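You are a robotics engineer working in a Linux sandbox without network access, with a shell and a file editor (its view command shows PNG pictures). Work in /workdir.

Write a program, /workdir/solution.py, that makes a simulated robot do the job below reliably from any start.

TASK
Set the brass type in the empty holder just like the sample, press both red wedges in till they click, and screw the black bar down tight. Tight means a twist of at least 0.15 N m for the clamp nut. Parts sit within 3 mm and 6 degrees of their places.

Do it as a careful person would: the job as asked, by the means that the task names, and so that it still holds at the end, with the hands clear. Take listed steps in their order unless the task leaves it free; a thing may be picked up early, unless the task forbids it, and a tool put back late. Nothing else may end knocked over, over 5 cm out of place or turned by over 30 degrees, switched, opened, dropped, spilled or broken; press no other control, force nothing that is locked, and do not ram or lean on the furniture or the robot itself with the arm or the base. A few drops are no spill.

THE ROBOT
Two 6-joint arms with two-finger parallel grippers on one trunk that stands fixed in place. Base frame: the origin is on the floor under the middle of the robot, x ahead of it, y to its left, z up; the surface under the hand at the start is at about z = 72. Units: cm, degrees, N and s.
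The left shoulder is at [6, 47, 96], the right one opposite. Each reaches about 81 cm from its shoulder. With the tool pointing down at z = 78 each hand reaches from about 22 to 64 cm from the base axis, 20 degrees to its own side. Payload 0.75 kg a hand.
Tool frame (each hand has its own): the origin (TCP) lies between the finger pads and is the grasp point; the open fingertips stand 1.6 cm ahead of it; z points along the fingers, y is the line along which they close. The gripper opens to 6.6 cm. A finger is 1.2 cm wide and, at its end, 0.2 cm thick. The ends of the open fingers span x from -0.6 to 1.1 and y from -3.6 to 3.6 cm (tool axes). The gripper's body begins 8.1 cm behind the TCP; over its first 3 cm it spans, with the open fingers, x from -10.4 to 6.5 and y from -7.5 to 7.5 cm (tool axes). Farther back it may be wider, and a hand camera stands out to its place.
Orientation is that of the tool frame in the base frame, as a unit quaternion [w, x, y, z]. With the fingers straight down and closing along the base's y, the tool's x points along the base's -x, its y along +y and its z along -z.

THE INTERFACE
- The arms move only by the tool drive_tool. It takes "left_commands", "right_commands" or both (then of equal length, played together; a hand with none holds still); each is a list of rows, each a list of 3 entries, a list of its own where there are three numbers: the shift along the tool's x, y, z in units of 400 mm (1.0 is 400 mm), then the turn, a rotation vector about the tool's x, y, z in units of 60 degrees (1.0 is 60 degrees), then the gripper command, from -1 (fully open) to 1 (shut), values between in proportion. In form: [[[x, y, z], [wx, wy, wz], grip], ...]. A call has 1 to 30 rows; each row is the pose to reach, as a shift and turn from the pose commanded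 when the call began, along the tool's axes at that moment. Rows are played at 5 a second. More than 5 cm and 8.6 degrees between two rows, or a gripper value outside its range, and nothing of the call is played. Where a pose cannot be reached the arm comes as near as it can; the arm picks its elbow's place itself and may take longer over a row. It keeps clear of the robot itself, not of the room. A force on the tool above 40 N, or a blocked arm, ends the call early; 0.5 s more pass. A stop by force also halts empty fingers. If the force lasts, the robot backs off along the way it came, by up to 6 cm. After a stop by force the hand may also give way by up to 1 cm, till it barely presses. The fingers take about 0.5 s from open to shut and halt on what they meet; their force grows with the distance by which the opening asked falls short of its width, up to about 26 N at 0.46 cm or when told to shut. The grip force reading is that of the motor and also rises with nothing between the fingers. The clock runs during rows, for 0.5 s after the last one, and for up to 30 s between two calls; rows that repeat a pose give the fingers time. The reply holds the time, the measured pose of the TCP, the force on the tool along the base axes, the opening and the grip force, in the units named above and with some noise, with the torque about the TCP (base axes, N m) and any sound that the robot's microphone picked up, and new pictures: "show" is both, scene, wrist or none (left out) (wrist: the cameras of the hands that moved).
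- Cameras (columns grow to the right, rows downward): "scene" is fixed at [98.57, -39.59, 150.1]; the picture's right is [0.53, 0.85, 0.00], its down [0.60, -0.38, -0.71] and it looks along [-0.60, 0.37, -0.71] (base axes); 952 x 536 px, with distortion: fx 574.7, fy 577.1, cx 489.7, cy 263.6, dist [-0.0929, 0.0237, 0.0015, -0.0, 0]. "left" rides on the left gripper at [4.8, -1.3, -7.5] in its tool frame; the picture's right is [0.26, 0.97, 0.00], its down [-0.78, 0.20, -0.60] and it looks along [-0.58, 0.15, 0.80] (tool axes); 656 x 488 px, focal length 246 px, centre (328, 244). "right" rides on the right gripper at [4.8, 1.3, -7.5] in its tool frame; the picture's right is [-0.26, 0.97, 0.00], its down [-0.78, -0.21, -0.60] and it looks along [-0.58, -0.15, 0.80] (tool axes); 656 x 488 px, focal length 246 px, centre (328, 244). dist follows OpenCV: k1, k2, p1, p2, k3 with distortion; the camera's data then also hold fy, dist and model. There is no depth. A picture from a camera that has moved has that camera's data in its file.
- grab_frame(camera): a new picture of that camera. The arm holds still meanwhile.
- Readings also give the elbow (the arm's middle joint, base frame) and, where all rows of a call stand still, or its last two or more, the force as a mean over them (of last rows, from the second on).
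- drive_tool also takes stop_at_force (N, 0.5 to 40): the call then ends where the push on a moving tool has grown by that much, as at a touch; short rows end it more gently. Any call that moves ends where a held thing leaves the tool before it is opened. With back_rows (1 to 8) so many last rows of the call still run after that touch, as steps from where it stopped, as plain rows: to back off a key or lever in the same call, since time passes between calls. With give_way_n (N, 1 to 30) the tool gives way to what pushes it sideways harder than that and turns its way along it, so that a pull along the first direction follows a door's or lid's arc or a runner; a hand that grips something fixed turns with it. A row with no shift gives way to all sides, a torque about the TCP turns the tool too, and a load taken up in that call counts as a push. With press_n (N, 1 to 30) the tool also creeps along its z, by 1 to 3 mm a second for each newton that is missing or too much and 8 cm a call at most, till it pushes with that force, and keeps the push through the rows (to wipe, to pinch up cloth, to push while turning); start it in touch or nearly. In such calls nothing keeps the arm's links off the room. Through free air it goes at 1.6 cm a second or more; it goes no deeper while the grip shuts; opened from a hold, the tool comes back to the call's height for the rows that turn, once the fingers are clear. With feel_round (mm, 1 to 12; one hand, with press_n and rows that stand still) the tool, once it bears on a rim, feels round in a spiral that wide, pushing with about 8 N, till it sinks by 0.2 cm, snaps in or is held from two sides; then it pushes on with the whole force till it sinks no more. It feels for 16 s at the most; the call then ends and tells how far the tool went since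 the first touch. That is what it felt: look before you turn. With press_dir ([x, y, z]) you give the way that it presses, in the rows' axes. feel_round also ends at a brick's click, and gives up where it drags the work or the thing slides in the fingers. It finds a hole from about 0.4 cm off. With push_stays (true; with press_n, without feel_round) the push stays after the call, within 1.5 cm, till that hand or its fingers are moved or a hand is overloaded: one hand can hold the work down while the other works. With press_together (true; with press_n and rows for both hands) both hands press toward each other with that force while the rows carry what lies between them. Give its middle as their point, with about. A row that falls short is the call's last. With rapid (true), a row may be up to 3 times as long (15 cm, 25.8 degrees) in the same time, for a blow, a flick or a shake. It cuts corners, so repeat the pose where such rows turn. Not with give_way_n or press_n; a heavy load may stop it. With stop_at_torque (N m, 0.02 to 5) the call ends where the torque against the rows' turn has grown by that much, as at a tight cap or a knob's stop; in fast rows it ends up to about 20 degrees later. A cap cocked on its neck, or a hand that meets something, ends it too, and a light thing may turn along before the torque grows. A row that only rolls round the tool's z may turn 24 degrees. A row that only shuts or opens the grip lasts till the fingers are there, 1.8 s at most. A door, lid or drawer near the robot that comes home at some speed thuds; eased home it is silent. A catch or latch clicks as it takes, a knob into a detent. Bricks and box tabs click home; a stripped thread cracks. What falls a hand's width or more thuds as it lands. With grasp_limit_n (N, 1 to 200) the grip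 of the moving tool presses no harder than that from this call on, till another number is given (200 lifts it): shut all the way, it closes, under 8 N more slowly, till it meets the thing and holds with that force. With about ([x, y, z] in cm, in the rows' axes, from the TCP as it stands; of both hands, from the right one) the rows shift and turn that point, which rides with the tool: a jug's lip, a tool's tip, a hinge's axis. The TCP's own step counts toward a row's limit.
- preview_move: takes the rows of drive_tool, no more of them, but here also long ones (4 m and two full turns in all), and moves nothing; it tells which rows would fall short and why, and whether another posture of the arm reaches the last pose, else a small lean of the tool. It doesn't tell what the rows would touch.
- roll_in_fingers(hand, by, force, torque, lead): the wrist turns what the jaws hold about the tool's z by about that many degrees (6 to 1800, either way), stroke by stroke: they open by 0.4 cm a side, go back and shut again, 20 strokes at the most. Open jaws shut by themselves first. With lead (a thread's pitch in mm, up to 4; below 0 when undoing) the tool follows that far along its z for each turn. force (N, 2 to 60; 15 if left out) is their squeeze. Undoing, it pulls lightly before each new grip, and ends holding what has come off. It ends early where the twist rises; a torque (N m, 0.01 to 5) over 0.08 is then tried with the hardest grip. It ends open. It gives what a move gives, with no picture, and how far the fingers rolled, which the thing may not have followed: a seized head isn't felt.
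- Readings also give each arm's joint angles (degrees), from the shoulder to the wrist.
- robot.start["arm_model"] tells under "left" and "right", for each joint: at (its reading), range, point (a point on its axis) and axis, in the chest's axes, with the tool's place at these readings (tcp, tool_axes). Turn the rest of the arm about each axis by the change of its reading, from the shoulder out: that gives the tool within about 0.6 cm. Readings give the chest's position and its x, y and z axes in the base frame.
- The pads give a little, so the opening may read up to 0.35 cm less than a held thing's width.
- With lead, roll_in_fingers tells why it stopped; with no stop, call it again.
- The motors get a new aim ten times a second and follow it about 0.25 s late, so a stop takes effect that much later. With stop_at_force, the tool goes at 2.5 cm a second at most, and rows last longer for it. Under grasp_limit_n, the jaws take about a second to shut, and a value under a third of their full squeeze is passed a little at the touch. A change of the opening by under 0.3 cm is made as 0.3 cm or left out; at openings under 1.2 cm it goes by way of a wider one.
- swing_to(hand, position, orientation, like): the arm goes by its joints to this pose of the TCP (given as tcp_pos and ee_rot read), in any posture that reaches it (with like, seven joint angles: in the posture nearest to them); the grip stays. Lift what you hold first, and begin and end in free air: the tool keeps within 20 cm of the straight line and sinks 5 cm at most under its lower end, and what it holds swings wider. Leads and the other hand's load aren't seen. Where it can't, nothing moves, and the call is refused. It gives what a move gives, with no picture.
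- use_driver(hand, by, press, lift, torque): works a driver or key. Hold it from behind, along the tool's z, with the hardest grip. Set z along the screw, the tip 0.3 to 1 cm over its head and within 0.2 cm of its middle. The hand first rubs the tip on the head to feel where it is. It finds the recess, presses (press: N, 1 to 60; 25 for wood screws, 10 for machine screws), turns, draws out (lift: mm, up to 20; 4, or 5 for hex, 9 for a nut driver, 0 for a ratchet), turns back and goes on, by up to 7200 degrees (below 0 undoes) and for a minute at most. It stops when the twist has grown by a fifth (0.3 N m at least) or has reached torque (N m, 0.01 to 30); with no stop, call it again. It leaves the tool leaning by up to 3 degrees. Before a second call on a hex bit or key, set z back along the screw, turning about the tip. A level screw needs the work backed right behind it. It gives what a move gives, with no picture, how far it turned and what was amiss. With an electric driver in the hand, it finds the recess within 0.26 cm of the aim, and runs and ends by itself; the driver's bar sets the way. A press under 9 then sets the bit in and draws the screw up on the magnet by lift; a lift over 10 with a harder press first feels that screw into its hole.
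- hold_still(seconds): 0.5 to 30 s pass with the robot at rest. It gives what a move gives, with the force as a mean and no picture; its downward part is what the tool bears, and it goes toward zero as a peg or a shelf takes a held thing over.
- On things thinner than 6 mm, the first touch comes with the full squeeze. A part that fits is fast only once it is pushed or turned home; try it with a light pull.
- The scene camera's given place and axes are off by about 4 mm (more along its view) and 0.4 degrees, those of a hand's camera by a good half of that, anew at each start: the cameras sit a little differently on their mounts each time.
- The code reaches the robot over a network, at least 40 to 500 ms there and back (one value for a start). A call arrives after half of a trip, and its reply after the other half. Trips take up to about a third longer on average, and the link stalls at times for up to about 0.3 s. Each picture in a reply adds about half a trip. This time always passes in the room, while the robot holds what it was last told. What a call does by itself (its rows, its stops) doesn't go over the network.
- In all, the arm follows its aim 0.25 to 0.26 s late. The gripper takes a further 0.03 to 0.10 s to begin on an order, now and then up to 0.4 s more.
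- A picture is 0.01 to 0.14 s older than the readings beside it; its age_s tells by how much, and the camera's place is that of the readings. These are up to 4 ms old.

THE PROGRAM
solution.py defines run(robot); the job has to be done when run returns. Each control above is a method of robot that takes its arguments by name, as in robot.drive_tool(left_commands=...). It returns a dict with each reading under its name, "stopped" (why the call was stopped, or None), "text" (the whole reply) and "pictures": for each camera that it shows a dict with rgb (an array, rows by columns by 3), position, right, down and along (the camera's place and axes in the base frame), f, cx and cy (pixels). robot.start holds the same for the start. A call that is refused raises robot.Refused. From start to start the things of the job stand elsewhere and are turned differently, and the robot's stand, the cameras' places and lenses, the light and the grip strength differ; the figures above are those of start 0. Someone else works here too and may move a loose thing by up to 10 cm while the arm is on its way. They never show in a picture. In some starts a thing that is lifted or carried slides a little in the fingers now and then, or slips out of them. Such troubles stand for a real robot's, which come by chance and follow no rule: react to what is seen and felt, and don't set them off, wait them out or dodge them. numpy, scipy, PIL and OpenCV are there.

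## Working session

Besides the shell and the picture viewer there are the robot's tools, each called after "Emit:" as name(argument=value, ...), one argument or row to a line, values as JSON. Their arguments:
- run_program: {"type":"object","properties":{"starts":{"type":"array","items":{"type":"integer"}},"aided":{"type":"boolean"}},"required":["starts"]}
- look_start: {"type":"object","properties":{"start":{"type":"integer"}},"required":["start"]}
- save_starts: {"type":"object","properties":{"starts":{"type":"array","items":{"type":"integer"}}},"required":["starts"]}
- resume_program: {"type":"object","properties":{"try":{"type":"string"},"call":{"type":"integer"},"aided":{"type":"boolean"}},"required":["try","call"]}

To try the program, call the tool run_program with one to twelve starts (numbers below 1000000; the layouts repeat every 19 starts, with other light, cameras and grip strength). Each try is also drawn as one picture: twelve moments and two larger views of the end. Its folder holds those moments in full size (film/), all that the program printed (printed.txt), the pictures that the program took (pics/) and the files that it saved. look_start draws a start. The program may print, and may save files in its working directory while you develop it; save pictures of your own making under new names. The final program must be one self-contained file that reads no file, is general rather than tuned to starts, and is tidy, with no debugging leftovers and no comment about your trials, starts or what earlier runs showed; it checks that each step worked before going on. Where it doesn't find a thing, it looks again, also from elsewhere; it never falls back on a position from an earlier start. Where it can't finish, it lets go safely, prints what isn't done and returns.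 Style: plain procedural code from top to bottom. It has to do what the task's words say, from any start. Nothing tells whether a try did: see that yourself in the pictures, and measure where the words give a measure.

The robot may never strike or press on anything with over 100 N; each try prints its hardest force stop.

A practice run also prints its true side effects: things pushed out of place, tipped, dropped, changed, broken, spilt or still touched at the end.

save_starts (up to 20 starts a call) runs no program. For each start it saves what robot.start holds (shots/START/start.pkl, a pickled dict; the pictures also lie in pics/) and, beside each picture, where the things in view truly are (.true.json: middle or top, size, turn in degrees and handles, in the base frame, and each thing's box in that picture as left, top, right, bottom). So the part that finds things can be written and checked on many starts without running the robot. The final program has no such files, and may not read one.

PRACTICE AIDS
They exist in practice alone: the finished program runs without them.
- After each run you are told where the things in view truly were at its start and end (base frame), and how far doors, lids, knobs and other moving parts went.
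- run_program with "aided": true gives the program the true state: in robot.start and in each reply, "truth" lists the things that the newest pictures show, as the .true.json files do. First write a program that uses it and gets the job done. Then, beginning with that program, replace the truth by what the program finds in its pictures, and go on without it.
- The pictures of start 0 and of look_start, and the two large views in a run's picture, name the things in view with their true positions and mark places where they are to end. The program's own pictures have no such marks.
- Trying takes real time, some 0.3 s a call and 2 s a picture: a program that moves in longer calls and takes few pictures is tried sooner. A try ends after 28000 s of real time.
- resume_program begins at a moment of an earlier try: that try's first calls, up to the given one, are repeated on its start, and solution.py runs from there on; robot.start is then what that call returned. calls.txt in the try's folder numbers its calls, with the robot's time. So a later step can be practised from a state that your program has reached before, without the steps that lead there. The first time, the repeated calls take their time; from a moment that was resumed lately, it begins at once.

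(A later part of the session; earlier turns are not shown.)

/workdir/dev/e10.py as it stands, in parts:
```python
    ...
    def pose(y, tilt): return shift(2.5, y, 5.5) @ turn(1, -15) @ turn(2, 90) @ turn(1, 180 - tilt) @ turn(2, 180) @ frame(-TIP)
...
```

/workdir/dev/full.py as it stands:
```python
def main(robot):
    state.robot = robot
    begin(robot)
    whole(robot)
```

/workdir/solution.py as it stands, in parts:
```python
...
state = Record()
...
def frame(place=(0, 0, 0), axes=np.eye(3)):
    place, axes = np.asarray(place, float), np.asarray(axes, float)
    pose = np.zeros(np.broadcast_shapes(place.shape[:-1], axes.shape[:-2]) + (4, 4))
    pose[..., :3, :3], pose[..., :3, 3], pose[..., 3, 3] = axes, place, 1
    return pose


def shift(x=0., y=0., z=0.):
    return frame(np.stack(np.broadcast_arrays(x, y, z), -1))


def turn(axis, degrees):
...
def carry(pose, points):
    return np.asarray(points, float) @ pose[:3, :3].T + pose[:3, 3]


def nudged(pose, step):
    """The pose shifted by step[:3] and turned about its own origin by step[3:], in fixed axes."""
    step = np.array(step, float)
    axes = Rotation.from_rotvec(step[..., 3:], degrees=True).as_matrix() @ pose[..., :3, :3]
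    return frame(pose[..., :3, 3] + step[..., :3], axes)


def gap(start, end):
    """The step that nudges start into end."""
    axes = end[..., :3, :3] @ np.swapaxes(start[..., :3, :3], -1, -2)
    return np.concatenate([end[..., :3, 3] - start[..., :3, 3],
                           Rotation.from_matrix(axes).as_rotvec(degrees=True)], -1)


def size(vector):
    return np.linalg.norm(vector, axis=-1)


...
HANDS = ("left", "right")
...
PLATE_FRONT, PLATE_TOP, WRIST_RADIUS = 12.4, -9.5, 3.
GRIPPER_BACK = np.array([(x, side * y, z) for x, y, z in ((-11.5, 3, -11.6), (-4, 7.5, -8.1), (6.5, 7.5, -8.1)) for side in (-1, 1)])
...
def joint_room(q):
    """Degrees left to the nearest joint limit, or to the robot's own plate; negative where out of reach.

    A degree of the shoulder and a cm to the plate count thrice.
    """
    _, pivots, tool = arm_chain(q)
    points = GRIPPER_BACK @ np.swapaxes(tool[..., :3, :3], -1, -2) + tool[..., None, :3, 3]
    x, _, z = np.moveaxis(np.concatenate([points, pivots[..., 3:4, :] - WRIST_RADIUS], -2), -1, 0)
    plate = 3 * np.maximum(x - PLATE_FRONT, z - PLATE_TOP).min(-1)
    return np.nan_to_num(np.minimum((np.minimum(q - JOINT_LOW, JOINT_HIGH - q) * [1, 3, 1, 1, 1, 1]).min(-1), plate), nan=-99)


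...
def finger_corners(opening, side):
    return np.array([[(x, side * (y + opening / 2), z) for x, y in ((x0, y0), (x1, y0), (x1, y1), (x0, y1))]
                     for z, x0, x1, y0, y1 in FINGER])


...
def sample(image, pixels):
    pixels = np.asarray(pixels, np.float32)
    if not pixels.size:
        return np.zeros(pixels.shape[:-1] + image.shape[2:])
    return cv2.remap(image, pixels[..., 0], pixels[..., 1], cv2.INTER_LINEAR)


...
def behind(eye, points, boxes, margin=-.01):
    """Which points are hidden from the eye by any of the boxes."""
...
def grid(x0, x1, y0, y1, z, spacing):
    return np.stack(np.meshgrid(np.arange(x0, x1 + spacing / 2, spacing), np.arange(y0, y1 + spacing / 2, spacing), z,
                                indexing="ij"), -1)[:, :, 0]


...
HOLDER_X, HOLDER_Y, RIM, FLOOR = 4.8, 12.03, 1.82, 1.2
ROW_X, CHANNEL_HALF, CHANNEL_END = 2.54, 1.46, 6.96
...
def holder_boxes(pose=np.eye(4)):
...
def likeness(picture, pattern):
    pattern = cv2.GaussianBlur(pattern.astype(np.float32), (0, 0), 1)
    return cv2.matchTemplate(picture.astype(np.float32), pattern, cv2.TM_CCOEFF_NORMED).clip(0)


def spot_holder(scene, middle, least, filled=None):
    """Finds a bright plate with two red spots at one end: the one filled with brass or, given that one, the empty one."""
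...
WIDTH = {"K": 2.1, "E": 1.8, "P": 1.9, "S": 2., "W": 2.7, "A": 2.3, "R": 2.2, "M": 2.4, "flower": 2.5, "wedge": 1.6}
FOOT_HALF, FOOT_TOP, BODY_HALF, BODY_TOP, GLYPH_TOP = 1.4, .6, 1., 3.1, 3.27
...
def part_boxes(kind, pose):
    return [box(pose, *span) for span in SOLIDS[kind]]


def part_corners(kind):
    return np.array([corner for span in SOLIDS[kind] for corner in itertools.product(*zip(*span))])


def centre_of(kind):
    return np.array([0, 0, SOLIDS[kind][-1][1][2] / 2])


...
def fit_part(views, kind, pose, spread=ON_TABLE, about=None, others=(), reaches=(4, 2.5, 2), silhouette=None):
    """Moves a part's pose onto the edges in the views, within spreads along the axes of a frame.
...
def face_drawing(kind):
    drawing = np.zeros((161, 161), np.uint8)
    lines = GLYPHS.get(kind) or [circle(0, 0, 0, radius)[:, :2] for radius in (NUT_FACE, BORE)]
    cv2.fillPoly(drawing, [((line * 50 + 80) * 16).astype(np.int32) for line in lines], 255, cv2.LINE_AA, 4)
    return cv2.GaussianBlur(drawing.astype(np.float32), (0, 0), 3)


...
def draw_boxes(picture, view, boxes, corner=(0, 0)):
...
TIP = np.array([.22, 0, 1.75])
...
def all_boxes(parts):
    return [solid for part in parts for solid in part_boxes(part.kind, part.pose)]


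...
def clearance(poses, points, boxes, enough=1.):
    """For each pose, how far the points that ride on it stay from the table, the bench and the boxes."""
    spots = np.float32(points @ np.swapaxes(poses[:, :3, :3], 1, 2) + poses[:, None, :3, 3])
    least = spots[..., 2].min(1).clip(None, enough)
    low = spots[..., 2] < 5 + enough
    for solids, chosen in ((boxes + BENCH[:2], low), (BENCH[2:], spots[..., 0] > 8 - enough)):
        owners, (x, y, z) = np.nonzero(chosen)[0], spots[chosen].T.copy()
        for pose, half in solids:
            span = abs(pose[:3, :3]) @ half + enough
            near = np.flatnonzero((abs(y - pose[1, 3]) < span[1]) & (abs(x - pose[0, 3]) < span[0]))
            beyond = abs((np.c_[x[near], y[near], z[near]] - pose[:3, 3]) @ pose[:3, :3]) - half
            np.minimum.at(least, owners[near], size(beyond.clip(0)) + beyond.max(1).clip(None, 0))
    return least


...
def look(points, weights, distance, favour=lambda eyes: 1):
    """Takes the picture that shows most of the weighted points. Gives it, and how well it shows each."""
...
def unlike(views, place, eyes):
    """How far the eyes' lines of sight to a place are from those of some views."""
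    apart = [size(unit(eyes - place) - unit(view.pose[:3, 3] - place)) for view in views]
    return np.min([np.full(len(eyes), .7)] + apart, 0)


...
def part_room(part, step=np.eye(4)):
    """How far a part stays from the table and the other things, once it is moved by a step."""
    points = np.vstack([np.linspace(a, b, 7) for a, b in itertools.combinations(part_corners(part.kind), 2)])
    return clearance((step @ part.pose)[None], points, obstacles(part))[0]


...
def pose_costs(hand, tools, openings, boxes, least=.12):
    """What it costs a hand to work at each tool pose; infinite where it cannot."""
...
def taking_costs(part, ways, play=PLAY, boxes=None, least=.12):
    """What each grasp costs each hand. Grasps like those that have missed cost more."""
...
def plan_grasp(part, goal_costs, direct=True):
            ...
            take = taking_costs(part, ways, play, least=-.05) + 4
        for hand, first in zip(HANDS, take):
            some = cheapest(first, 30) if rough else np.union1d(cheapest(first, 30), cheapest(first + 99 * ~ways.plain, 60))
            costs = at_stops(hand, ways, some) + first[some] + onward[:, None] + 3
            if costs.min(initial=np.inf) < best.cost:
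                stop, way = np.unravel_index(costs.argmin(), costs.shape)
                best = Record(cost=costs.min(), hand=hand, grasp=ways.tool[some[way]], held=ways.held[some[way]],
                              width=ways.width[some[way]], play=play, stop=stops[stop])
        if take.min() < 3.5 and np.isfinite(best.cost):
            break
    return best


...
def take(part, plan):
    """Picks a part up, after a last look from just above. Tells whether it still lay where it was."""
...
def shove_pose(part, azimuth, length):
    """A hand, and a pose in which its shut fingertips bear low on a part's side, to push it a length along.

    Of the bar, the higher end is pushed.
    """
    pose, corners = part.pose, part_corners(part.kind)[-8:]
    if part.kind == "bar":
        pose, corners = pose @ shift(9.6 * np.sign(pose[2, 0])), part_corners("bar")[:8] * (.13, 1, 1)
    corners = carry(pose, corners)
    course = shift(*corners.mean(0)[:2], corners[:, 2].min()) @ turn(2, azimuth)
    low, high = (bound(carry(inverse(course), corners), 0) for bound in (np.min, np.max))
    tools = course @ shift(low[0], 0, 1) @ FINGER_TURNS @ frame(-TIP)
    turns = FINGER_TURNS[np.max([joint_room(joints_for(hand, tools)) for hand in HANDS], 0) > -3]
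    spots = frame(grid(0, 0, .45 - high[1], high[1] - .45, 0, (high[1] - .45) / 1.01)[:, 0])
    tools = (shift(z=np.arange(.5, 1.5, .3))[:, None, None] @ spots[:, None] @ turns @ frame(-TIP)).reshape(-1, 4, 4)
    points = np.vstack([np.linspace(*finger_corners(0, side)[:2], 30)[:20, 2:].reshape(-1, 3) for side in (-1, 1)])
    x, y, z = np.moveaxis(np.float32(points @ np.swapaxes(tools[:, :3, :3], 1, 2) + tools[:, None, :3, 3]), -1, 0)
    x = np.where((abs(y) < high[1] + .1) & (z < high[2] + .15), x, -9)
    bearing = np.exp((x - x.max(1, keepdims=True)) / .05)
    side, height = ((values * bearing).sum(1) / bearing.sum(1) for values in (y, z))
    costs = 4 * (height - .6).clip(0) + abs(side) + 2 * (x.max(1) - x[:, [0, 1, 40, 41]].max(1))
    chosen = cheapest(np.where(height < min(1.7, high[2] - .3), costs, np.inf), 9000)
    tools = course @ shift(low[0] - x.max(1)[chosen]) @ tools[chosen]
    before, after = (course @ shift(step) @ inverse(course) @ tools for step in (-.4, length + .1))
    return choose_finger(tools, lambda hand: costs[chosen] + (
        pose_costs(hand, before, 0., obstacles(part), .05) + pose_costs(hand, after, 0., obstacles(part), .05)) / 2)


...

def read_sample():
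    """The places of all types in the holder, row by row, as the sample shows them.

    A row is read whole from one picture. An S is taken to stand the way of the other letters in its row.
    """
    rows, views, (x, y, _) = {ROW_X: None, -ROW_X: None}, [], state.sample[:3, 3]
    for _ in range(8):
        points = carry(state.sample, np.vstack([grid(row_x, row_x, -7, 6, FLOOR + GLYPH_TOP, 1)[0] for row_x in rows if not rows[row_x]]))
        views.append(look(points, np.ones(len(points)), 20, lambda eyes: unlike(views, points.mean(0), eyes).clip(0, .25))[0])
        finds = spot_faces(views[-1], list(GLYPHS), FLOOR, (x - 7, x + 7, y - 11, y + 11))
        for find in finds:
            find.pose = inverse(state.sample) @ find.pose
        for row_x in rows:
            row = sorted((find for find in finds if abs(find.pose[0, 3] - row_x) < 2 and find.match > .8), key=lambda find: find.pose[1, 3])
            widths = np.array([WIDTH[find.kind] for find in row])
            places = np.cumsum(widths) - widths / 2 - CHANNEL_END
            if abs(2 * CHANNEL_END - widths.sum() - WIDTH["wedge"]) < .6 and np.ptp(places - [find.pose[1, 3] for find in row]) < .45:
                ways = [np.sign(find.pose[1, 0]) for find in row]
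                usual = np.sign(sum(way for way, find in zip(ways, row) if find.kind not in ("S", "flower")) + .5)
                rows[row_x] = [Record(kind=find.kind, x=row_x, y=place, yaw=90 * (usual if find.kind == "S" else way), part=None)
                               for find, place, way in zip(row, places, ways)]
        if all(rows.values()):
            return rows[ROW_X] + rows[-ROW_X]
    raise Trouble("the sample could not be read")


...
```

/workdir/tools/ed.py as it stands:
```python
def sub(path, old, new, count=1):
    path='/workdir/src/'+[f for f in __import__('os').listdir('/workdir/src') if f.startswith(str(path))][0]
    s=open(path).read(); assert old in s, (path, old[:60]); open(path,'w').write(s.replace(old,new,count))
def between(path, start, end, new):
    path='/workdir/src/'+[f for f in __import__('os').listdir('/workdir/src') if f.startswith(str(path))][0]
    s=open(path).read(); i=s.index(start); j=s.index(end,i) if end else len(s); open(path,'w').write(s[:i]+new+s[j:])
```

```bash
cd /workdir && cat src/40*; sed -n '1,150p' src/70*
```

```text
# ---------------------------------------------------------------- finding the holder, calibrating the arms

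WORK_MIDDLE = shift(50, 0, 72)
HOLDER_X, HOLDER_Y, RIM, FLOOR = 4.8, 12.03, 1.82, 1.2
ROW_X, CHANNEL_HALF, CHANNEL_END = 2.54, 1.46, 6.96
STUD_Y, STUD_RADIUS, STUD_TOP = 10.2, .3, 4.5
MAP_SCALE = 5
MAP = grid(-26, 26, -55, 60, 0., 1 / MAP_SCALE)
# Spreads of what is unknown: the holder's place, the scene camera, and for each arm the joint
# offsets, the joints' flex, the camera's mount and the shoulder.
SPREAD = np.r_[3, 3, .2, .05, .05, 3, .5, .5, .6, .4, .4, .4,
               np.tile(np.r_[[3] * 6, .01, .1, .2, 1, 1, 1, [.15] * 3, [.3] * 3, [.1] * 3, [.15] * 3], 2)]
POSE_NOISE = np.array([.06, .06, .05, .2, .2, .2])


def holder_boxes(pose=np.eye(4)):
    inner, outer = ROW_X - CHANNEL_HALF, ROW_X + CHANNEL_HALF
    spans = [((-HOLDER_X, -HOLDER_Y, 0), (HOLDER_X, HOLDER_Y, FLOOR)), ((-inner, -HOLDER_Y, 0), (inner, HOLDER_Y, RIM))]
    for side in (-1, 1):
        x0, x1 = sorted((side * outer, side * HOLDER_X))
        y0, y1 = sorted((side * CHANNEL_END, side * HOLDER_Y))
        spans += [((x0, -HOLDER_Y, 0), (x1, HOLDER_Y, RIM)), ((-HOLDER_X, y0, 0), (HOLDER_X, y1, RIM)),
                  ((-STUD_RADIUS, side * STUD_Y - STUD_RADIUS, 0), (STUD_RADIUS, side * STUD_Y + STUD_RADIUS, STUD_TOP))]
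    return [box(pose, *span) for span in spans]


def holder_edges(eye):
    """The holder's outline, its channels and the red marks, as they show from the eye."""
    edges = [edge_points(rectangle(-HOLDER_X, HOLDER_X, -HOLDER_Y, HOLDER_Y, RIM), (1, 0, 0, STEP))]
    for x in (-ROW_X, ROW_X):
        top, bottom = (rectangle(x - CHANNEL_HALF, x + CHANNEL_HALF, -CHANNEL_END, CHANNEL_END, z) for z in (RIM, FLOOR))
        facing = [eye[1] + CHANNEL_END, x + CHANNEL_HALF - eye[0], CHANNEL_END - eye[1], eye[0] - x + CHANNEL_HALF]
        for i, ahead in enumerate(facing):
            pair = [i, (i + 1) % 4]
            if ahead * (RIM - FLOOR) / (eye[2] - RIM)**2 > .012:
                edges.append(edge_points(np.array(top)[pair], (-1, 0, 0, STEP), closed=False))
                if i != 2:
                    edges.append(edge_points(np.array(bottom)[pair], (1, 0, 0, STEP), closed=False))
            elif ahead < 0 and i != 2:
                edges.append(edge_points(np.array(top)[pair], (1, 0, 0, LINE), closed=False))
        edges.append(edge_points(np.roll(rectangle(x - 1, x + 1, 5.4, 6.9, FLOOR), 1, 0), (1, -1, 0, STEP), closed=False))
    edges = np.vstack(edges)
    return edges[~behind(eye, edges[:, :3], holder_boxes())]


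def build_model(values):
    site = inverse(nudged(state.site, values[:6]))
    model = Record(scene=site @ nudged(state.scene_given, values[6:12]), arms={})
    for hand, own in zip(HANDS, values[12:].reshape(2, -1)):
        model.arms[hand] = Record(offset=own[:6], flex=own[6:12], mount=nudged(MOUNT[hand], own[12:18]),
                                  shoulder=site @ nudged(SHOULDER[hand], own[18:24]))
    return model


def likeness(picture, pattern):
    pattern = cv2.GaussianBlur(pattern.astype(np.float32), (0, 0), 1)
    return cv2.matchTemplate(picture.astype(np.float32), pattern, cv2.TM_CCOEFF_NORMED).clip(0)


def spot_holder(scene, middle, least, filled=None):
    """Finds a bright plate with two red spots at one end: the one filled with brass or, given that one, the empty one."""
    x, y, _ = np.moveaxis(grid(-7, 7, -14, 14, 0, .25), -1, 0)
    plate, rows = (abs(x) < HOLDER_X) & (abs(y) < HOLDER_Y), abs(abs(x) - ROW_X) < 1
    places, centres = grid(-35, 35, -55, 55, 3.3 if filled is None else 1.5, .25), grid(-28, 28, -41, 41, 0, .25)
    best = (least, None)
    for yaw in range(-24, 25, 3):
        around = middle @ turn(2, yaw)
        red, green, blue = cv2.split(sample(scene.image, project(scene, carry(around, places))))
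        score = likeness((red - green - 25).clip(0, 60), rows & (abs(y - 6.15) < .75))**.5
        if filled is None:
            score *= likeness((np.minimum(red, green) - blue).clip(0, 40), rows & (abs(y + .9) < 6))
        else:
            score *= likeness(np.minimum(red, blue).clip(0, 130), plate) * (size(carry(around, centres) - filled[:3, 3]) > 9)
        if score.max() > best[0]:
            best = (score.max(), around @ frame(centres.reshape(-1, 3)[score.argmax()]))
    if best[1] is None:
        raise Trouble("the sample does not show" if filled is None else "the empty holder does not show")
    say('spotted', filled is None, float(best[0]))  # DEV
    return best[1]


def table_texture(view):
    """The table's paint as seen from above, and where it shows."""
    pixels = project(view, MAP)
    red, green, blue = cv2.split(sample(cv2.GaussianBlur(view.image, (0, 0), 1.3) if view.hand else view.image, pixels))
    eye = view.pose[:3, 3]
    shows = in_sight(view, pixels) & (blue > red - 2) & (red < 150) & (blue > green - 5) & (size(MAP - eye) < 3.2 * eye[2])
    shows = cv2.erode(shows.astype(np.float32), np.ones((3, 3)))
    paint = np.log(blue + 25) - .6 * np.log(red + 25)
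    fine, coarse = (cv2.GaussianBlur(paint * shows, (0, 0), s) / (cv2.GaussianBlur(shows, (0, 0), s) + 1e-3) for s in (.7, 4))
    return (fine - coarse) * shows, shows


def match_texture(view, reference, reach, half=12):
    """Pairs of table points: where the view puts a patch of paint, and where the scene camera does."""
    paint, shows = table_texture(view)
    cover = cv2.blur(shows * reference[1], (2 * half + 1,) * 2)
    edge, pairs = half + reach, []
    for i, j in itertools.product(range(edge, paint.shape[0] - edge, 8), range(edge, paint.shape[1] - edge, 8)):
        patch = paint[i - half:i + half + 1, j - half:j + half + 1]
        if cover[i, j] < .6 or patch.std() < .01:
            continue
        score = cv2.matchTemplate(reference[0][i - edge:i + edge + 1, j - edge:j + edge + 1], patch, cv2.TM_CCORR_NORMED)
        a, b = np.unravel_index(score.argmax(), score.shape)
        if score[a, b] > .5 and 0 < min(a, b) and max(a, b) < 2 * reach:
            step = [index - reach + .5 * (low - high) / (low - 2 * score[a, b] + high - 1e-9)
                    for index, (low, _, high) in ((a, score[a - 1:a + 2, b]), (b, score[a, b - 1:b + 2]))]
            pairs.append((MAP[i, j], MAP[i, j] + np.r_[step, 0] / MAP_SCALE))
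    return np.reshape(pairs, (-1, 2, 3))


def sight_camera(view, rounds, others=()):
    """Moves a view's pose to fit the table's paint and the holder's edges, and keeps that evidence."""
    scene = state.scene
    reference = table_texture(scene)
    for paint_reach, edge_reach in rounds:
        pairs = match_texture(view, reference, paint_reach) if paint_reach else np.zeros((0, 2, 3))
        rays, scene_rays = carry(inverse(view.pose), pairs[:, 0]), carry(inverse(scene.pose), pairs[:, 1])
        edges = holder_edges(view.pose[:3, 3])
        edges = edges[~behind(view.pose[:3, 3], edges[:, :3], others)]
        found, normal, strength = find_edges(view, np.eye(4), edges, max(edge_reach, 1))
        good = (strength > 10) & (edge_reach > 0)

        def misses(step):
            pose = nudged(view.pose, step[:6])
            paint = on_plane(pose, rays) - on_plane(nudged(scene.pose, step[6:]), scene_rays)
            across = ((project(view, edges[good, :3], pose) - found[good]) * normal[good]).sum(1)
            return np.r_[paint[:, :2].ravel() / .07, across / .4]

        for tolerance in (16, 8, 4, 2, 1, 1, 1)[0 if paint_reach > 6 else 2:]:
            miss, slope = slopes(misses, 12)
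            weight = .25 / (1 + (miss / tolerance)**2)
            info, pull = slope.T @ (slope * weight[:, None]), slope.T @ (weight * miss)
            step = -np.linalg.solve(info[:6, :6] + np.diag([2, 2, 2, 1, 1, 1]), pull[:6])
            view.pose = nudged(view.pose, step)
    agreeing = int((abs(miss) < 2).sum())
    if agreeing < 40 or agreeing < .5 * len(miss):
        return False
    noise = np.zeros((12, 12))
    if view.hand:
        swing = np.eye(6)
        swing[:3, 3:] = np.radians(np.cross(np.eye(3), -10 * view.pose[:3, 2])).T
        noise[:6, :6] = swing @ np.diag(POSE_NOISE**2) @ swing.T
    blur = np.linalg.inv(np.eye(12) + info @ noise)
    state.evidence.append(Record(hand=view.hand, joints=getattr(view, "joints", None), pose=view.pose, scene=scene.pose,
                                 info=blur @ info, pull=blur @ (pull + info[:, :6] @ step)))
    return True


def calibrate():
    """Fits the arms' errors, the cameras' errors and the holder's place to all the evidence."""
    evidence = state.evidence
    seen, scenes = np.array([e.pose for e in evidence]), np.array([e.scene for e in evidence])
    info, pull = np.array([e.info for e in evidence]), np.array([e.pull for e in evidence])

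    def misses(step):
        model = build_model(state.values + step * SPREAD)
        poses = np.tile(model.scene, (len(evidence), 1, 1))
        for hand in HANDS:
            own = [i for i, e in enumerate(evidence) if e.hand == hand]
            if own:
                poses[own] = tool_pose(hand, np.array([evidence[i].joints for i in own]), model) @ model.arms[hand].mount
        return np.hstack([gap(seen, poses), gap(scenes, model.scene)])

    for softness in (1e6, 100, 30):
        miss, slope = slopes(misses, len(SPREAD))
        strain = np.einsum("nij,nj->ni", info, miss)
        weight = 1 / (1 + (strain * miss).sum(1) / softness)
        normal = np.einsum("n,nia,nib->ab", weight, slope, info @ slope) + np.eye(len(SPREAD))
        push = np.einsum("n,nia,ni->a", weight, slope, strain + pull) + state.values / SPREAD
        state.values = state.values - np.linalg.solve(normal, push) * SPREAD
    state.model = build_model(state.values)
    state.scene.pose = state.model.scene


def set_site(picture, site):
    """Starts the model afresh from a picture of the scene and a guess at the holder's pose in the base frame."""
    state.scene, state.site, state.evidence, state.values = make_view(picture), site, [], np.zeros(len(SPREAD))
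    state.scene_given = state.scene.pose
    state.model = build_model(state.values)
    state.scene.pose = state.model.scene


def find_holders(picture, least):
    """Finds the empty holder, which becomes the origin, and the sample. Both must show with a least likeness."""
    scene = make_view(picture)
    set_site(picture, spot_holder(scene, WORK_MIDDLE, least, filled=spot_holder(scene, WORK_MIDDLE, least)))
    if not sight_camera(state.scene, ((0, 4), (0, 2), (0, 2))):
        raise Trouble("the holder's edges do not show")
    calibrate()
    state.sample = spot_holder(state.scene, np.eye(4), least)
    state.sample_boxes = [box(state.sample, (-5.3, -12.6, 0), (5.3, 12.6, 1.9)),
                          box(state.sample, (-4.1, -11.8, 0), (4.1, 11.8, 4.6))]


# ---------------------------------------------------------------- taking and putting down

DENSITY = {"wedge": .001, "nut": .006, "bar": .006}
PLAY = 1.3


def weight_of(kind):
    return sum(np.prod(np.subtract(high, low)) for low, high in SOLIDS[kind]) * DENSITY.get(kind, .007)


@functools.cache
def grasps(kind):
    """Ways to hold a part: tool poses in its frame, the widths between the jaws and what each costs."""
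    tilts = np.arange(0, 360, 7.5)
    if kind == "nut":
        height, spots = .65, list(itertools.product((0, -.3, .3), (0, .15)))
        jaws = [(turn(2, yaw), 2 * NUT_RADIUS) for yaw in range(0, 180, 15)]
    elif kind == "bar":
        height, spots = 1.6, [(0, 0), (0, .15)]
        jaws, tilts = [(turn(2, yaw), 2 * KNOB_RADIUS) for yaw in range(0, 180, 15)], np.arange(-6, 7) * 7.5
    elif kind == "wedge":
        height, spots = WEDGE_TOP / 2, [(0, .1), (-.25, .1), (.25, .1), (0, -.2), (0, .4)]
        jaws = [(np.eye(4), 2 * WEDGE_HALF), (turn(2, 90), WIDTH[kind]), (turn(0, 90), WEDGE_TOP)]
    else:
        height, spots = 1.6, [(0, 0), (0, .5), (-.3, .25), (.3, .25), (-.4, .7), (.4, .7)]
        slant = np.degrees(np.arctan2(WIDTH[kind], 2 * BODY_HALF))
        jaws = [(np.eye(4), 2 * BODY_HALF), (turn(2, 90), WIDTH[kind])]
        jaws += [(turn(2, side * slant), size((WIDTH[kind], 2 * BODY_HALF))) for side in (-1, 1)]
    ways = [(shift(z=height) @ axes @ shift(x, 0, z) @ turn(1, 180 + tilt) @ turn(2, flip) @ frame(-TIP), width,
             size(np.subtract((x, z), spots[0])) + 5 * abs(x) * (kind == "nut"), (x, z) == spots[kind in GLYPHS])
            for (axes, width), (x, z), tilt, flip in itertools.product(jaws, spots, tilts, (0, 180))]
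    tools, widths, costs, plain = map(np.array, zip(*ways))
    tips, kept = (tools @ frame(TIP))[:, :3, 3], np.ones(len(tools), bool)
    if kind in GLYPHS:
        corners, past = abs(tools[:, :2, 1]).max(1) < .95, (tips[:, :2] * tools[:, :2, 2]).sum(1)
        finger = np.linspace(*finger_corners(0, 1)[:2], 12).reshape(-1, 3) * (1, 0, 1) @ np.swapaxes(tools[:, :3, :3], 1, 2) + tools[:, None, :3, 3]
        off_foot = np.where(abs(tools[:, 0, 1]) > .95, 1, np.maximum(abs(finger[..., 0]) - WIDTH[kind] / 2, finger[..., 2] - FOOT_TOP).min(1))
        kept = (off_foot > .35) & (~corners | ((tools[:, 2, 2] < -.55) & (past > -.01) & (past < .3)))
        costs = costs + 2.5 * corners + 4 * (.55 - off_foot).clip(0)
    return Record(tool=tools[kept], held=tools[kept], width=widths[kept], cost=costs[kept], plain=plain[kept])


def rough_grasps(part, count=9000):
    """Askew and shallow grasps, to get a part out of a tight place. The jaws then square the part up."""
    ways, uniform = grasps(part.kind), state.random.uniform
    chosen = state.random.choice(np.flatnonzero((part.pose @ ways.tool)[:, 2, 2] < -.6), count)
    tips = part.pose @ ways.tool[chosen] @ frame(TIP)
    top = carry(part.pose, part_corners(part.kind))[:, 2].max()
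    level = abs(tips[:, 2, 1]) < .55
    lift, lean, yaw = uniform(0, 1, count) * (top - .5 - tips[:, 2, 3]), uniform(-20, 20, count), uniform(-15, 15, count)
    held = shift(z=lift) @ tips
    askew = nudged(held, np.c_[np.zeros((count, 3)), tips[:, :3, 0] * lean[:, None] + np.outer(yaw, (0, 0, 1))])
    tool, held = ((inverse(part.pose) @ poses @ frame(-TIP))[level] for poses in (askew, held))
    return Record(tool=tool, held=held, width=ways.width[chosen][level],
                  cost=(ways.cost[chosen] + lift + (lean / 20)**2 + (yaw / 15)**2)[level])


def pose_costs(hand, tools, openings, boxes, least=.12):
    """What it costs a hand to work at each tool pose; infinite where it cannot."""
    shape, tools = tools.shape[:-2], tools.reshape(-1, 4, 4)
    openings, costs = np.broadcast_to(openings, shape).ravel(), np.full(len(tools), np.inf)
    chosen = np.flatnonzero(tools[:, 2, 2] < -.6)
    joints, raised = joints_for(hand, tools[chosen]), joints_for(hand, shift(z=5.) @ tools[chosen])
    room = np.minimum(joint_room(joints), joint_room(raised) + 2)
    good = (room > .8) & (abs(joints - raised).max(1) < 40)
    chosen, joints, room = chosen[good], joints[good], room[good]
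    costs[chosen] = 6 / room + 10 * (3 - room).clip(0) + 2 * (1 + tools[chosen, 2, 2])
    costs[chosen] += ((35 - joints[:, 2]).clip(0) + (25 - joints[:, 4]).clip(0)) / 20
    for opening in np.unique(openings[chosen]):
        some = chosen[openings[chosen] == opening]
        space = clearance(tools[some], hand_points(opening), boxes, .8)
        costs[some] += np.where(space > least, 6 * (.8 - space)**2, np.inf)
    return costs.reshape(shape)


def cheapest(costs, count):
    order = np.argsort(costs)[:count]
    return order[np.isfinite(costs[order])]


def free_spots(part, count):
    """Places on bare table, well away from other things and within reach of both arms if possible."""
    spots = grid(-13, 5, -16, 40, 0, 1).reshape(-1, 3)
    bare = cv2.blur(table_texture(state.scene)[1], (5 * MAP_SCALE,) * 2)
    bare = sample(bare, (spots[None, :, 1::-1] - MAP[0, 0, 1::-1]) * MAP_SCALE)[0]
    space = np.full(len(spots), 6.)
    for pose, half in obstacles(part):
        space = np.minimum(space, size((abs((spots + (0, 0, 1) - pose[:3, 3]) @ pose[:3, :3]) - half).clip(0)))
    reach = np.max([size(spots[:, :2] - state.model.arms[hand].shoulder[:2, 3]) for hand in HANDS], 0)
    scores = np.where((space > 3) & (bare > .5), space + 3 * bare - reach / 4 + 100, 0)
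    chosen = []
    while len(chosen) < count and scores.max() > 0:
        chosen.append(spots[scores.argmax()])
        scores[size(spots - chosen[-1]) < 5] = 0
    return chosen


def resting_places(part):
    """Poses in which a part may be put down on the table. Of upright parts, only a wedge may be laid on its side."""
    rests = resting_poses(part.kind)[:1 if part.pose[2, 2] > .7 and part.kind != "wedge" else 5]
    stops = np.array([frame(spot) @ turn(2, yaw) @ rest for spot in free_spots(part, 4)
                      for yaw in range(0, 360, 15) for rest in rests]).reshape(-1, 4, 4)
    if part.kind == "bar":
        return stops[clearance(stops, grid(-BAR_LENGTH / 2, BAR_LENGTH / 2, 0, 0, 1.9, .6)[:, 0], obstacles(part), 2.) > 1.8]
    return stops


def taking_costs(part, ways, play=PLAY, boxes=None, least=.12):
    """What each grasp costs each hand. Grasps like those that have missed cost more."""
    boxes, tools = obstacles(part) if boxes is None else boxes, part.pose @ ways.tool
    costs = ways.cost + sum(3 * (size(gap(grasp, ways.tool)[:, 3:]) < 20) for kind, grasp in state.missed if kind == part.kind)
    if not beside_holder(part):
        for width in np.unique(ways.width):
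            some = ways.width == width
            costs[some] += np.where(clearance(tools[some], hand_points(width - .3), boxes, .1) > min(least, 0), 0, np.inf)
    return np.array([costs + pose_costs(hand, tools, ways.width + play, boxes, least) for hand in HANDS])


def plan_grasp(part, goal_costs, direct=True):
    """Chooses a hand and a grasp. Where none serves the goal too, it also gives a pose to put the part down in."""
    ways, boxes, play = grasps(part.kind), obstacles(part), PLAY
    take, finish = taking_costs(part, ways), np.array([goal_costs(hand, ways.tool, ways.width, boxes) for hand in HANDS])
    h, way = np.unravel_index((take + finish).argmin(), take.shape)
    best = Record(cost=(take + finish)[h, way] if direct else np.inf, hand=HANDS[h], grasp=ways.tool[way],
                  held=ways.tool[way], width=ways.width[way], play=play, stop=None)
    if best.cost < 9:
        return best
    stops = resting_places(part)

    def at_stops(hand, options, some):
        return pose_costs(hand, stops[:, None] @ options.held[some], options.width[some] + PLAY, boxes) + options.cost[some]

    onward = np.full(len(stops), np.inf)
    for hand, last in zip(HANDS, finish):
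        some = cheapest(last + ways.cost + 3 * (ways.cost > .45), 40)
        onward = np.minimum(onward, (at_stops(hand, ways, some) + last[some]).min(1, initial=np.inf))
    if part.pose[2, 2] < .7:
        onward[(stops[:, 2, 2] < .7) & (part.kind != "wedge")] = np.inf
        between = np.hstack([at_stops(hand, ways, np.flatnonzero(ways.plain)) for hand in HANDS])
        for _ in range(2):
            onward = np.minimum(onward, 3 + (between + (between + onward[:, None]).min(0, initial=np.inf)).min(1))
    if part.pose[2, 2] < .7:
        onward[abs(gap(part.pose, stops) / (2, 2, 2, 12, 12, 12)).max(1) < 1] = np.inf
    for rough in (False, True):
        if rough:
            ways, play = rough_grasps(part), .9
            take = taking_costs(part, ways, play, least=-.05) + 4
        for hand, first in zip(HANDS, take):
```

```bash
cd /workdir && grep -n "" src/* | awk -F: '{l=$0; sub(/^[^:]*:[0-9]*:/,"",l); if (length(l)>128 && l !~ /# DEV/) print substr($1,5,2) ":" $2 ":" l}'; grep -n "\bplay\b" src/70* | grep -v DEV | cut -c1-150; cat build.py
```

```text
20:12:GRIPPER_BACK = np.array([(x, side * y, z) for x, y, z in ((-11.5, 3, -11.6), (-4, 7.5, -8.1), (6.5, 7.5, -8.1)) for side in (-1, 1)])
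50:175:    rows, columns = np.nonzero((cv2.erode(shows.astype(np.uint8), np.ones((13, 13))) > 0)[7:-7, 7:-7] & (contrast > 150)[7:-7, 7:-7])
50:179:    patterns = np.array([sample(face_drawing(kind), carry(turn(2, -yaw), patch)[..., :2] * 50 + 80)[disc] for kind, yaw in choices])
50:199:            fits = [fit_part([view], "flower", find.pose @ turn(2, yaw), others=others, reaches=(2.5, 2)) for yaw in (0, 60, 120)]
50:264:                score = likeness(window, draw_boxes(np.zeros((2 * half + 1,) * 2, np.uint8), view, part_boxes("wedge", pose), corner))
50:287:        beside = [sample(strength, np.dstack([columns - side * np.sin(angle), rows + side * np.cos(angle)])) for side in (-1, 1)]
50:315:    skin = np.vstack([np.linspace(a, b, int(size(a - b) / .8) + 2) for a, b in itertools.combinations(part_corners(kind), 2) if (a != b).sum() == 1])
50:316:    spots = np.float32(np.unique(skin, axis=0) - centre_of(kind)) @ np.float32(np.swapaxes(poses[:, :3, :3], 1, 2)) + np.float32(poses[:, None, :3, 3])
60:33:    return all_boxes(part for part in state.parts if part is not without and not part.hand) + holder_boxes() + state.sample_boxes
60:141:    pose, share, _ = fit_part([view], "holder", np.eye(4), np.array([.25, .25, .2, .4, .4, .4]), frame(near), others, (12, 7, 4, 2))
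60:177:        shown = shown * np.clip((-rays[..., 2] / size(rays) - .55) / .3, 0, 1) * np.clip(3.6 - 2.3 * size(rays) / distance, 0, 1)
60:201:    view = look(place[None], np.ones(1), 16, lambda eyes: unlike(views, place, eyes) * np.where(behind(place, eyes, others, .1), .2, 1))[0]
70:38:        finger = np.linspace(*finger_corners(0, 1)[:2], 12).reshape(-1, 3) * (1, 0, 1) @ np.swapaxes(tools[:, :3, :3], 1, 2) + tools[:, None, :3, 3]
70:39:        off_foot = np.where(abs(tools[:, 0, 1]) > .95, 1, np.maximum(abs(finger[..., 0]) - WIDTH[kind] / 2, finger[..., 2] - FOOT_TOP).min(1))
70:178:    slides = [(x, z, 0, 0) for x, z in ((0, 0), (-.2, 0), (.2, 0), (0, .4), (-.45, 0), (.45, 0), (0, -.4), (-.4, .6), (.4, .6), (0, 1))]
70:460:        if min(part_room(part, frame(share * length * way) @ shift(z=.3)) for share in (.5, 1)) > np.clip(part_room(part), -.15, 0):
80:12:        points = carry(state.sample, np.vstack([grid(row_x, row_x, -7, 6, FLOOR + GLYPH_TOP, 1)[0] for row_x in rows if not rows[row_x]]))
80:18:            row = sorted((find for find in finds if abs(find.pose[0, 3] - row_x) < 2 and find.match > .8), key=lambda find: find.pose[1, 3])
80:21:            if abs(2 * CHANNEL_END - widths.sum() - WIDTH["wedge"]) < .6 and np.ptp(places - [find.pose[1, 3] for find in row]) < .45:
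80:24:                rows[row_x] = [Record(kind=find.kind, x=row_x, y=place, yaw=90 * (usual if find.kind == "S" else way), part=None)
80:102:    mishaps += [seats[0] @ turn(2, 180)] * (part.kind not in ("flower", "S")) + [shift(x, 0, RIM - FLOOR) @ seats[0] for x in (-.4, .4)]
90:16:    swung = sum(pose_costs(hand, lowered @ frame(TIP) @ turn(1, swing) @ frame(-TIP), widths, [], 0).clip(0, 6) for swing in (-5, 5))
90:53:    mishaps = [shift(z=z) @ seat @ turn(1, slope) for z, slope in ((.8, 0), (1.6, 0), (2.6, 0), (.8, -4), (.8, 4), (1.4, -7), (1.4, 7))]
110:def taking_costs(part, ways, play=PLAY, boxes=None, least=.12):
118:    return np.array([costs + pose_costs(hand, tools, ways.width + play, boxes, least) for hand in HANDS])
123:    ways, boxes, play = grasps(part.kind), obstacles(part), PLAY
127:                  held=ways.tool[way], width=ways.width[way], play=play, stop=None)
148:            ways, play = rough_grasps(part), .9
149:            take = taking_costs(part, ways, play, least=-.05) + 4
156:                              width=ways.width[some[way]], play=play, stop=stops[stop])
241:    state.asked[hand] = plan.width + plan.play
246:        set_jaws(hand, plan.width + plan.play)
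257:def let_go(part, play=PLAY):
261:    set_jaws(hand, part.width + play)
308:def inspect(part, hand, seats, play, mishaps):
309:    """Tells whether a part has one of its proper poses in the holder, within a play, and notes its pose.
316:                          for guesses, spread in ((seats, play), (mishaps, ANYHOW)))
import sys,glob
parts=sorted(glob.glob('/workdir/src/*.py'))
text=''.join(open(p).read() for p in parts)
open('/workdir/dev/core.py','w').write(text)
if sys.argv[1:]==['final']:
    open('/workdir/solution.py','w').write(''.join(l for l in text.splitlines(True) if not l.rstrip().endswith('# DEV')))
elif sys.argv[1:]:
    for extra in sys.argv[1:]: text+='\n'+open(extra).read()
    open('/workdir/solution.py','w').write(text)
```

```bash
cd /workdir && cp -r src /workdir/dev/src_backup_1945 && sed -i 's/\bplay(/send_aims(/g' src/*.py && cd tools && python - <<'EOF'
from ed import *
sub(10, '''def nudged(pose, step):''', '''def carry_each(poses, points):
    """The points as each of many poses carries them."""
    return points @ np.swapaxes(poses[..., :3, :3], -1, -2) + poses[..., None, :3, 3]


def nudged(pose, step):''')
sub(20, '''GRIPPER_BACK = np.array([(x, side * y, z) for x, y, z in ((-11.5, 3, -11.6), (-4, 7.5, -8.1), (6.5, 7.5, -8.1)) for side in (-1, 1)])''',
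 '''GRIPPER_BACK = np.array([(x, side * y, z) for x, y, z in ((-11.5, 3, -11.6), (-4, 7.5, -8.1), (6.5, 7.5, -8.1))
                         for side in (-1, 1)])''')
sub(20, '''    points = GRIPPER_BACK @ np.swapaxes(tool[..., :3, :3], -1, -2) + tool[..., None, :3, 3]
    x, _, z = np.moveaxis(np.concatenate([points, pivots[..., 3:4, :] - WRIST_RADIUS], -2), -1, 0)''',
'''    x, _, z = np.moveaxis(np.concatenate([carry_each(tool, GRIPPER_BACK), pivots[..., 3:4, :] - WRIST_RADIUS], -2), -1, 0)''')
sub(40, "def spot_holder(scene, middle, least, filled=None):", "def spot_holder(scene, site, least, filled=None):")
sub(40, "around = middle @ turn(2, yaw)", "around = site @ turn(2, yaw)")
sub(50, '''    rows, columns = np.nonzero((cv2.erode(shows.astype(np.uint8), np.ones((13, 13))) > 0)[7:-7, 7:-7] & (contrast > 150)[7:-7, 7:-7])
''', '''    rows, columns = np.nonzero(((cv2.erode(shows.astype(np.uint8), np.ones((13, 13))) > 0) & (contrast > 150))[7:-7, 7:-7])
''')
sub(50, '''    patterns = np.array([sample(face_drawing(kind), carry(turn(2, -yaw), patch)[..., :2] * 50 + 80)[disc] for kind, yaw in choices])
''', '''    patterns = np.array([sample(face_drawing(kind), carry(turn(2, -yaw), patch)[..., :2] * 50 + 80)[disc]
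                         for kind, yaw in choices])
''')
sub(50, '''            fits = [fit_part([view], "flower", find.pose @ turn(2, yaw), others=others, reaches=(2.5, 2)) for yaw in (0, 60, 120)]
''', '''            fits = [fit_part([view], "flower", find.pose @ turn(2, yaw), others=others, reaches=(2.5, 2))
                    for yaw in (0, 60, 120)]
''')
sub(50, '''                score = likeness(window, draw_boxes(np.zeros((2 * half + 1,) * 2, np.uint8), view, part_boxes("wedge", pose), corner))
''', '''                outline = draw_boxes(np.zeros((2 * half + 1,) * 2, np.uint8), view, part_boxes("wedge", pose), corner)
                score = likeness(window, outline)
''')
sub(50, '''        beside = [sample(strength, np.dstack([columns - side * np.sin(angle), rows + side * np.cos(angle)])) for side in (-1, 1)]
''', '''        beside = [sample(strength, np.dstack([columns - side * np.sin(angle), rows + side * np.cos(angle)]))
                  for side in (-1, 1)]
''')
sub(50, '''    skin = np.vstack([np.linspace(a, b, int(size(a - b) / .8) + 2) for a, b in itertools.combinations(part_corners(kind), 2) if (a != b).sum() == 1])
    spots = np.float32(np.unique(skin, axis=0) - centre_of(kind)) @ np.float32(np.swapaxes(poses[:, :3, :3], 1, 2)) + np.float32(poses[:, None, :3, 3])
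''', '''    skin = np.vstack([np.linspace(a, b, int(size(a - b) / .8) + 2)
                      for a, b in itertools.combinations(part_corners(kind), 2) if (a != b).sum() == 1])
    spots = carry_each(np.float32(poses), np.float32(np.unique(skin, axis=0) - centre_of(kind)))
''')
sub(60, '''    return all_boxes(part for part in state.parts if part is not without and not part.hand) + holder_boxes() + state.sample_boxes
''', '''    lying = [part for part in state.parts if part is not without and not part.hand]
    return all_boxes(lying) + holder_boxes() + state.sample_boxes
''')
sub(60, '''np.float32(points @ np.swapaxes(poses[:, :3, :3], 1, 2) + poses[:, None, :3, 3])''', '''np.float32(carry_each(poses, points))''')
sub(60, '''np.eye(4), np.array([.25, .25, .2, .4, .4, .4]), frame(near)''', '''np.eye(4), (.25, .25, .2, .4, .4, .4), frame(near)''')
sub(60, '''        shown = shown * np.clip((-rays[..., 2] / size(rays) - .55) / .3, 0, 1) * np.clip(3.6 - 2.3 * size(rays) / distance, 0, 1)
''', '''        steep, close = (-rays[..., 2] / size(rays) - .55) / .3, 3.6 - 2.3 * size(rays) / distance
        shown = shown * steep.clip(0, 1) * close.clip(0, 1)
''')
sub(60, '''    view = look(place[None], np.ones(1), 16, lambda eyes: unlike(views, place, eyes) * np.where(behind(place, eyes, others, .1), .2, 1))[0]
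''', '''    view, _ = look(place[None], np.ones(1), 16,
                   lambda eyes: unlike(views, place, eyes) * np.where(behind(place, eyes, others, .1), .2, 1))
''')
sub(70, '''        finger = np.linspace(*finger_corners(0, 1)[:2], 12).reshape(-1, 3) * (1, 0, 1) @ np.swapaxes(tools[:, :3, :3], 1, 2) + tools[:, None, :3, 3]
        off_foot = np.where(abs(tools[:, 0, 1]) > .95, 1, np.maximum(abs(finger[..., 0]) - WIDTH[kind] / 2, finger[..., 2] - FOOT_TOP).min(1))
''', '''        finger = carry_each(tools, np.linspace(*finger_corners(0, 1)[:2], 12).reshape(-1, 3) * (1, 0, 1))
        off_foot = np.maximum(abs(finger[..., 0]) - WIDTH[kind] / 2, finger[..., 2] - FOOT_TOP).min(1)
        off_foot[abs(tools[:, 0, 1]) > .95] = 1
''')
sub(70, '''    slides = [(x, z, 0, 0) for x, z in ((0, 0), (-.2, 0), (.2, 0), (0, .4), (-.45, 0), (.45, 0), (0, -.4), (-.4, .6), (.4, .6), (0, 1))]
''', '''    slides = [(x, z, 0, 0) for x, z in ((0, 0), (-.2, 0), (.2, 0), (0, .4), (-.45, 0), (.45, 0),
                                        (0, -.4), (-.4, .6), (.4, .6), (0, 1))]
''')
sub(70, '''        if min(part_room(part, frame(share * length * way) @ shift(z=.3)) for share in (.5, 1)) > np.clip(part_room(part), -.15, 0):
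''', '''        room = min(part_room(part, frame(share * length * way) @ shift(z=.3)) for share in (.5, 1))
        if room > np.clip(part_room(part), -.15, 0):
''')
sub(70, '''np.float32(points @ np.swapaxes(tools[:, :3, :3], 1, 2) + tools[:, None, :3, 3])''', '''np.float32(carry_each(tools, points))''')
sub(70, '''    take, finish = taking_costs(part, ways), np.array([goal_costs(hand, ways.tool, ways.width, boxes) for hand in HANDS])
    h, way = np.unravel_index((take + finish).argmin(), take.shape)
    best = Record(cost=(take + finish)[h, way] if direct''', '''    taking, finish = taking_costs(part, ways), np.array([goal_costs(hand, ways.tool, ways.width, boxes) for hand in HANDS])
    h, way = np.unravel_index((taking + finish).argmin(), taking.shape)
    best = Record(cost=(taking + finish)[h, way] if direct''')
sub(70, "            take = taking_costs(", "            taking = taking_costs(")
sub(70, "zip(HANDS, take)", "zip(HANDS, taking)")
sub(70, "if take.min() < 3.5", "if taking.min() < 3.5")
sub(70, '''    if part.pose[2, 2] < .7:
        onward[abs(gap(part.pose, stops)''', '''        onward[abs(gap(part.pose, stops)''')
sub(80, '''        points = carry(state.sample, np.vstack([grid(row_x, row_x, -7, 6, FLOOR + GLYPH_TOP, 1)[0] for row_x in rows if not rows[row_x]]))
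''', '''        unread = [row_x for row_x in rows if not rows[row_x]]
        points = carry(state.sample, np.vstack([grid(row_x, row_x, -7, 6, FLOOR + GLYPH_TOP, 1)[0] for row_x in unread]))
''')
between(80, '''        for row_x in rows:
            row = sorted(''', '''        if all(rows.values()):''', '''        finds.sort(key=lambda find: find.pose[1, 3])
        for row_x in rows:
            row = [find for find in finds if abs(find.pose[0, 3] - row_x) < 2 and find.match > .8]
            rows[row_x] = row_slots(row, row_x) or rows[row_x]
''')
between(80, 'def read_sample():', '    rows, views,', '''def row_slots(row, x):
    """The places for the types found in a row of the sample, if these make a whole row.

    An S is taken to stand the way of the other letters.
    """
    widths, ways = np.array([WIDTH[find.kind] for find in row]), [np.sign(find.pose[1, 0]) for find in row]
    places = np.cumsum(widths) - widths / 2 - CHANNEL_END
    if abs(2 * CHANNEL_END - widths.sum() - WIDTH["wedge"]) > .6 or np.ptp(places - [find.pose[1, 3] for find in row]) > .45:
        return None
    usual = np.sign(sum(way for way, find in zip(ways, row) if find.kind not in ("S", "flower")) + .5)
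    return [Record(kind=find.kind, x=x, y=place, yaw=90 * (usual if find.kind == "S" else way), part=None)
            for find, place, way in zip(row, places, ways)]


def read_sample():
    """The places of all types in the holder, row by row, as the sample shows them. A row is read whole from one picture."""
''')
sub(80, '''    mishaps += [seats[0] @ turn(2, 180)] * (part.kind not in ("flower", "S")) + [shift(x, 0, RIM - FLOOR) @ seats[0] for x in (-.4, .4)]
''', '''    mishaps += [seats[0] @ turn(2, 180)] * (part.kind not in ("flower", "S"))
    mishaps += [shift(x, 0, RIM - FLOOR) @ seats[0] for x in (-.4, .4)]
''')
sub(90, '''    swung = sum(pose_costs(hand, lowered @ frame(TIP) @ turn(1, swing) @ frame(-TIP), widths, [], 0).clip(0, 6) for swing in (-5, 5))
''', '''    swung = sum(pose_costs(hand, lowered @ frame(TIP) @ turn(1, swing) @ frame(-TIP), widths, [], 0).clip(0, 6)
                for swing in (-5, 5))
''')
sub(90, '''    mishaps = [shift(z=z) @ seat @ turn(1, slope) for z, slope in ((.8, 0), (1.6, 0), (2.6, 0), (.8, -4), (.8, 4), (1.4, -7), (1.4, 7))]
''', '''    mishaps = [shift(z=z) @ seat @ turn(1, slope)
               for z, slope in ((.8, 0), (1.6, 0), (2.6, 0), (.8, -4), (.8, 4), (1.4, -7), (1.4, 7))]
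''')
EOF
cd .. && sed -i 's/\bplay(/send_aims(/g' dev/harness.py dev/e2[123].py && python build.py final && python tools/unused.py && awk 'length>128' solution.py; sed -n '1,36p' src/80*; diff <(sed -n '121,150p' dev/src_backup_1945/70*) <(sed -n '122,150p' src/70*); ls dev/mock.py; head -20 dev/mock.py
```

```text
unused global run
look unused {'eyes'}
make_room unused {'widths', 'boxes', 'hand'}


# ---------------------------------------------------------------- the rows of type

def row_slots(row, x):
    """The places for the types found in a row of the sample, if these make a whole row.

    An S is taken to stand the way of the other letters.
    """
    widths, ways = np.array([WIDTH[find.kind] for find in row]), [np.sign(find.pose[1, 0]) for find in row]
    places = np.cumsum(widths) - widths / 2 - CHANNEL_END
    if abs(2 * CHANNEL_END - widths.sum() - WIDTH["wedge"]) > .6 or np.ptp(places - [find.pose[1, 3] for find in row]) > .45:
        return None
    usual = np.sign(sum(way for way, find in zip(ways, row) if find.kind not in ("S", "flower")) + .5)
    return [Record(kind=find.kind, x=x, y=place, yaw=90 * (usual if find.kind == "S" else way), part=None)
            for find, place, way in zip(row, places, ways)]


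def read_sample():
    """The places of all types in the holder, row by row, as the sample shows them. A row is read whole from one picture."""
    rows, views, (x, y, _) = {ROW_X: None, -ROW_X: None}, [], state.sample[:3, 3]
    for _ in range(8):
        unread = [row_x for row_x in rows if not rows[row_x]]
        points = carry(state.sample, np.vstack([grid(row_x, row_x, -7, 6, FLOOR + GLYPH_TOP, 1)[0] for row_x in unread]))
        views.append(look(points, np.ones(len(points)), 20, lambda eyes: unlike(views, points.mean(0), eyes).clip(0, .25))[0])
        finds = spot_faces(views[-1], list(GLYPHS), FLOOR, (x - 7, x + 7, y - 11, y + 11))
        for find in finds:
            find.pose = inverse(state.sample) @ find.pose
        finds.sort(key=lambda find: find.pose[1, 3])
        for row_x in rows:
            row = [find for find in finds if abs(find.pose[0, 3] - row_x) < 2 and find.match > .8]
            rows[row_x] = row_slots(row, row_x) or rows[row_x]
        if all(rows.values()):
            return rows[ROW_X] + rows[-ROW_X]
    raise Trouble("the sample could not be read")

4,6c4,6
<     take, finish = taking_costs(part, ways), np.array([goal_costs(hand, ways.tool, ways.width, boxes) for hand in HANDS])
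<     h, way = np.unravel_index((take + finish).argmin(), take.shape)
<     best = Record(cost=(take + finish)[h, way] if direct else np.inf, hand=HANDS[h], grasp=ways.tool[way],
---
>     taking, finish = taking_costs(part, ways), np.array([goal_costs(hand, ways.tool, ways.width, boxes) for hand in HANDS])
>     h, way = np.unravel_index((taking + finish).argmin(), taking.shape)
>     best = Record(cost=(taking + finish)[h, way] if direct else np.inf, hand=HANDS[h], grasp=ways.tool[way],
24d23
<     if part.pose[2, 2] < .7:
29,30c28,29
<             take = taking_costs(part, ways, play, least=-.05) + 4
<         for hand, first in zip(HANDS, take):
---
>             taking = taking_costs(part, ways, play, least=-.05) + 4
>         for hand, first in zip(HANDS, taking):
dev/mock.py
"""kinematic mock robot: catches crashes before a real run"""
import sys,importlib.util,numpy as np,pickle,os
def mock(M,start):
    sys.path.insert(0,'/workdir/tools');from common import load
    r0=load(start)
    class R:
        class Refused(Exception): pass
        def __init__(s):
            s.start=r0;s.t=0;s.w={h:6.6 for h in M.HANDS}
            s.T={h:M.frame(r0[h+'_tcp_pos'],M.Rotation.from_quat(np.roll(r0[h+'_ee_rot'],-1)).as_matrix()) for h in M.HANDS}
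        def reply(s,show=()):
            r=dict(r0);r.update(stopped=None,text='',clock=s.t,pictures={h:r0['pictures'][h] for h in show})
            for h in M.HANDS:
                q=M.arm_angles(M.inverse(M.SHOULDER[h])@s.T[h]);assert np.isfinite(q).all()
                q=q+M.SAG*M.weight_torques(h,q);T=M.SHOULDER[h]@M.arm_chain(q)[2]
                r[h+'_tcp_pos']=T[:3,3].round(2).tolist();r[h+'_ee_rot']=np.roll(M.Rotation.from_matrix(T[:3,:3]).as_quat(),1).round(3).tolist()
                r[h+'_joint angles']=np.insert(q*M.JOINT_SIGN[h],2,0).round(1).tolist();r[h+'_width']=s.w[h];r[h+'_mean force']=[0,0,0]
            return r
        def swing_to(s,hand,position,orientation):
            s.T[hand]=M.frame(position,M.Rotation.from_quat(np.roll(orientation,-1)).as_matrix());s.t+=1;return s.reply()
```

```bash
cd /workdir && python build.py dev/harness.py dev/full.py; df -h /workdir | tail -1
```

```text
/dev/vda        252G   24G   58G  30% /
```

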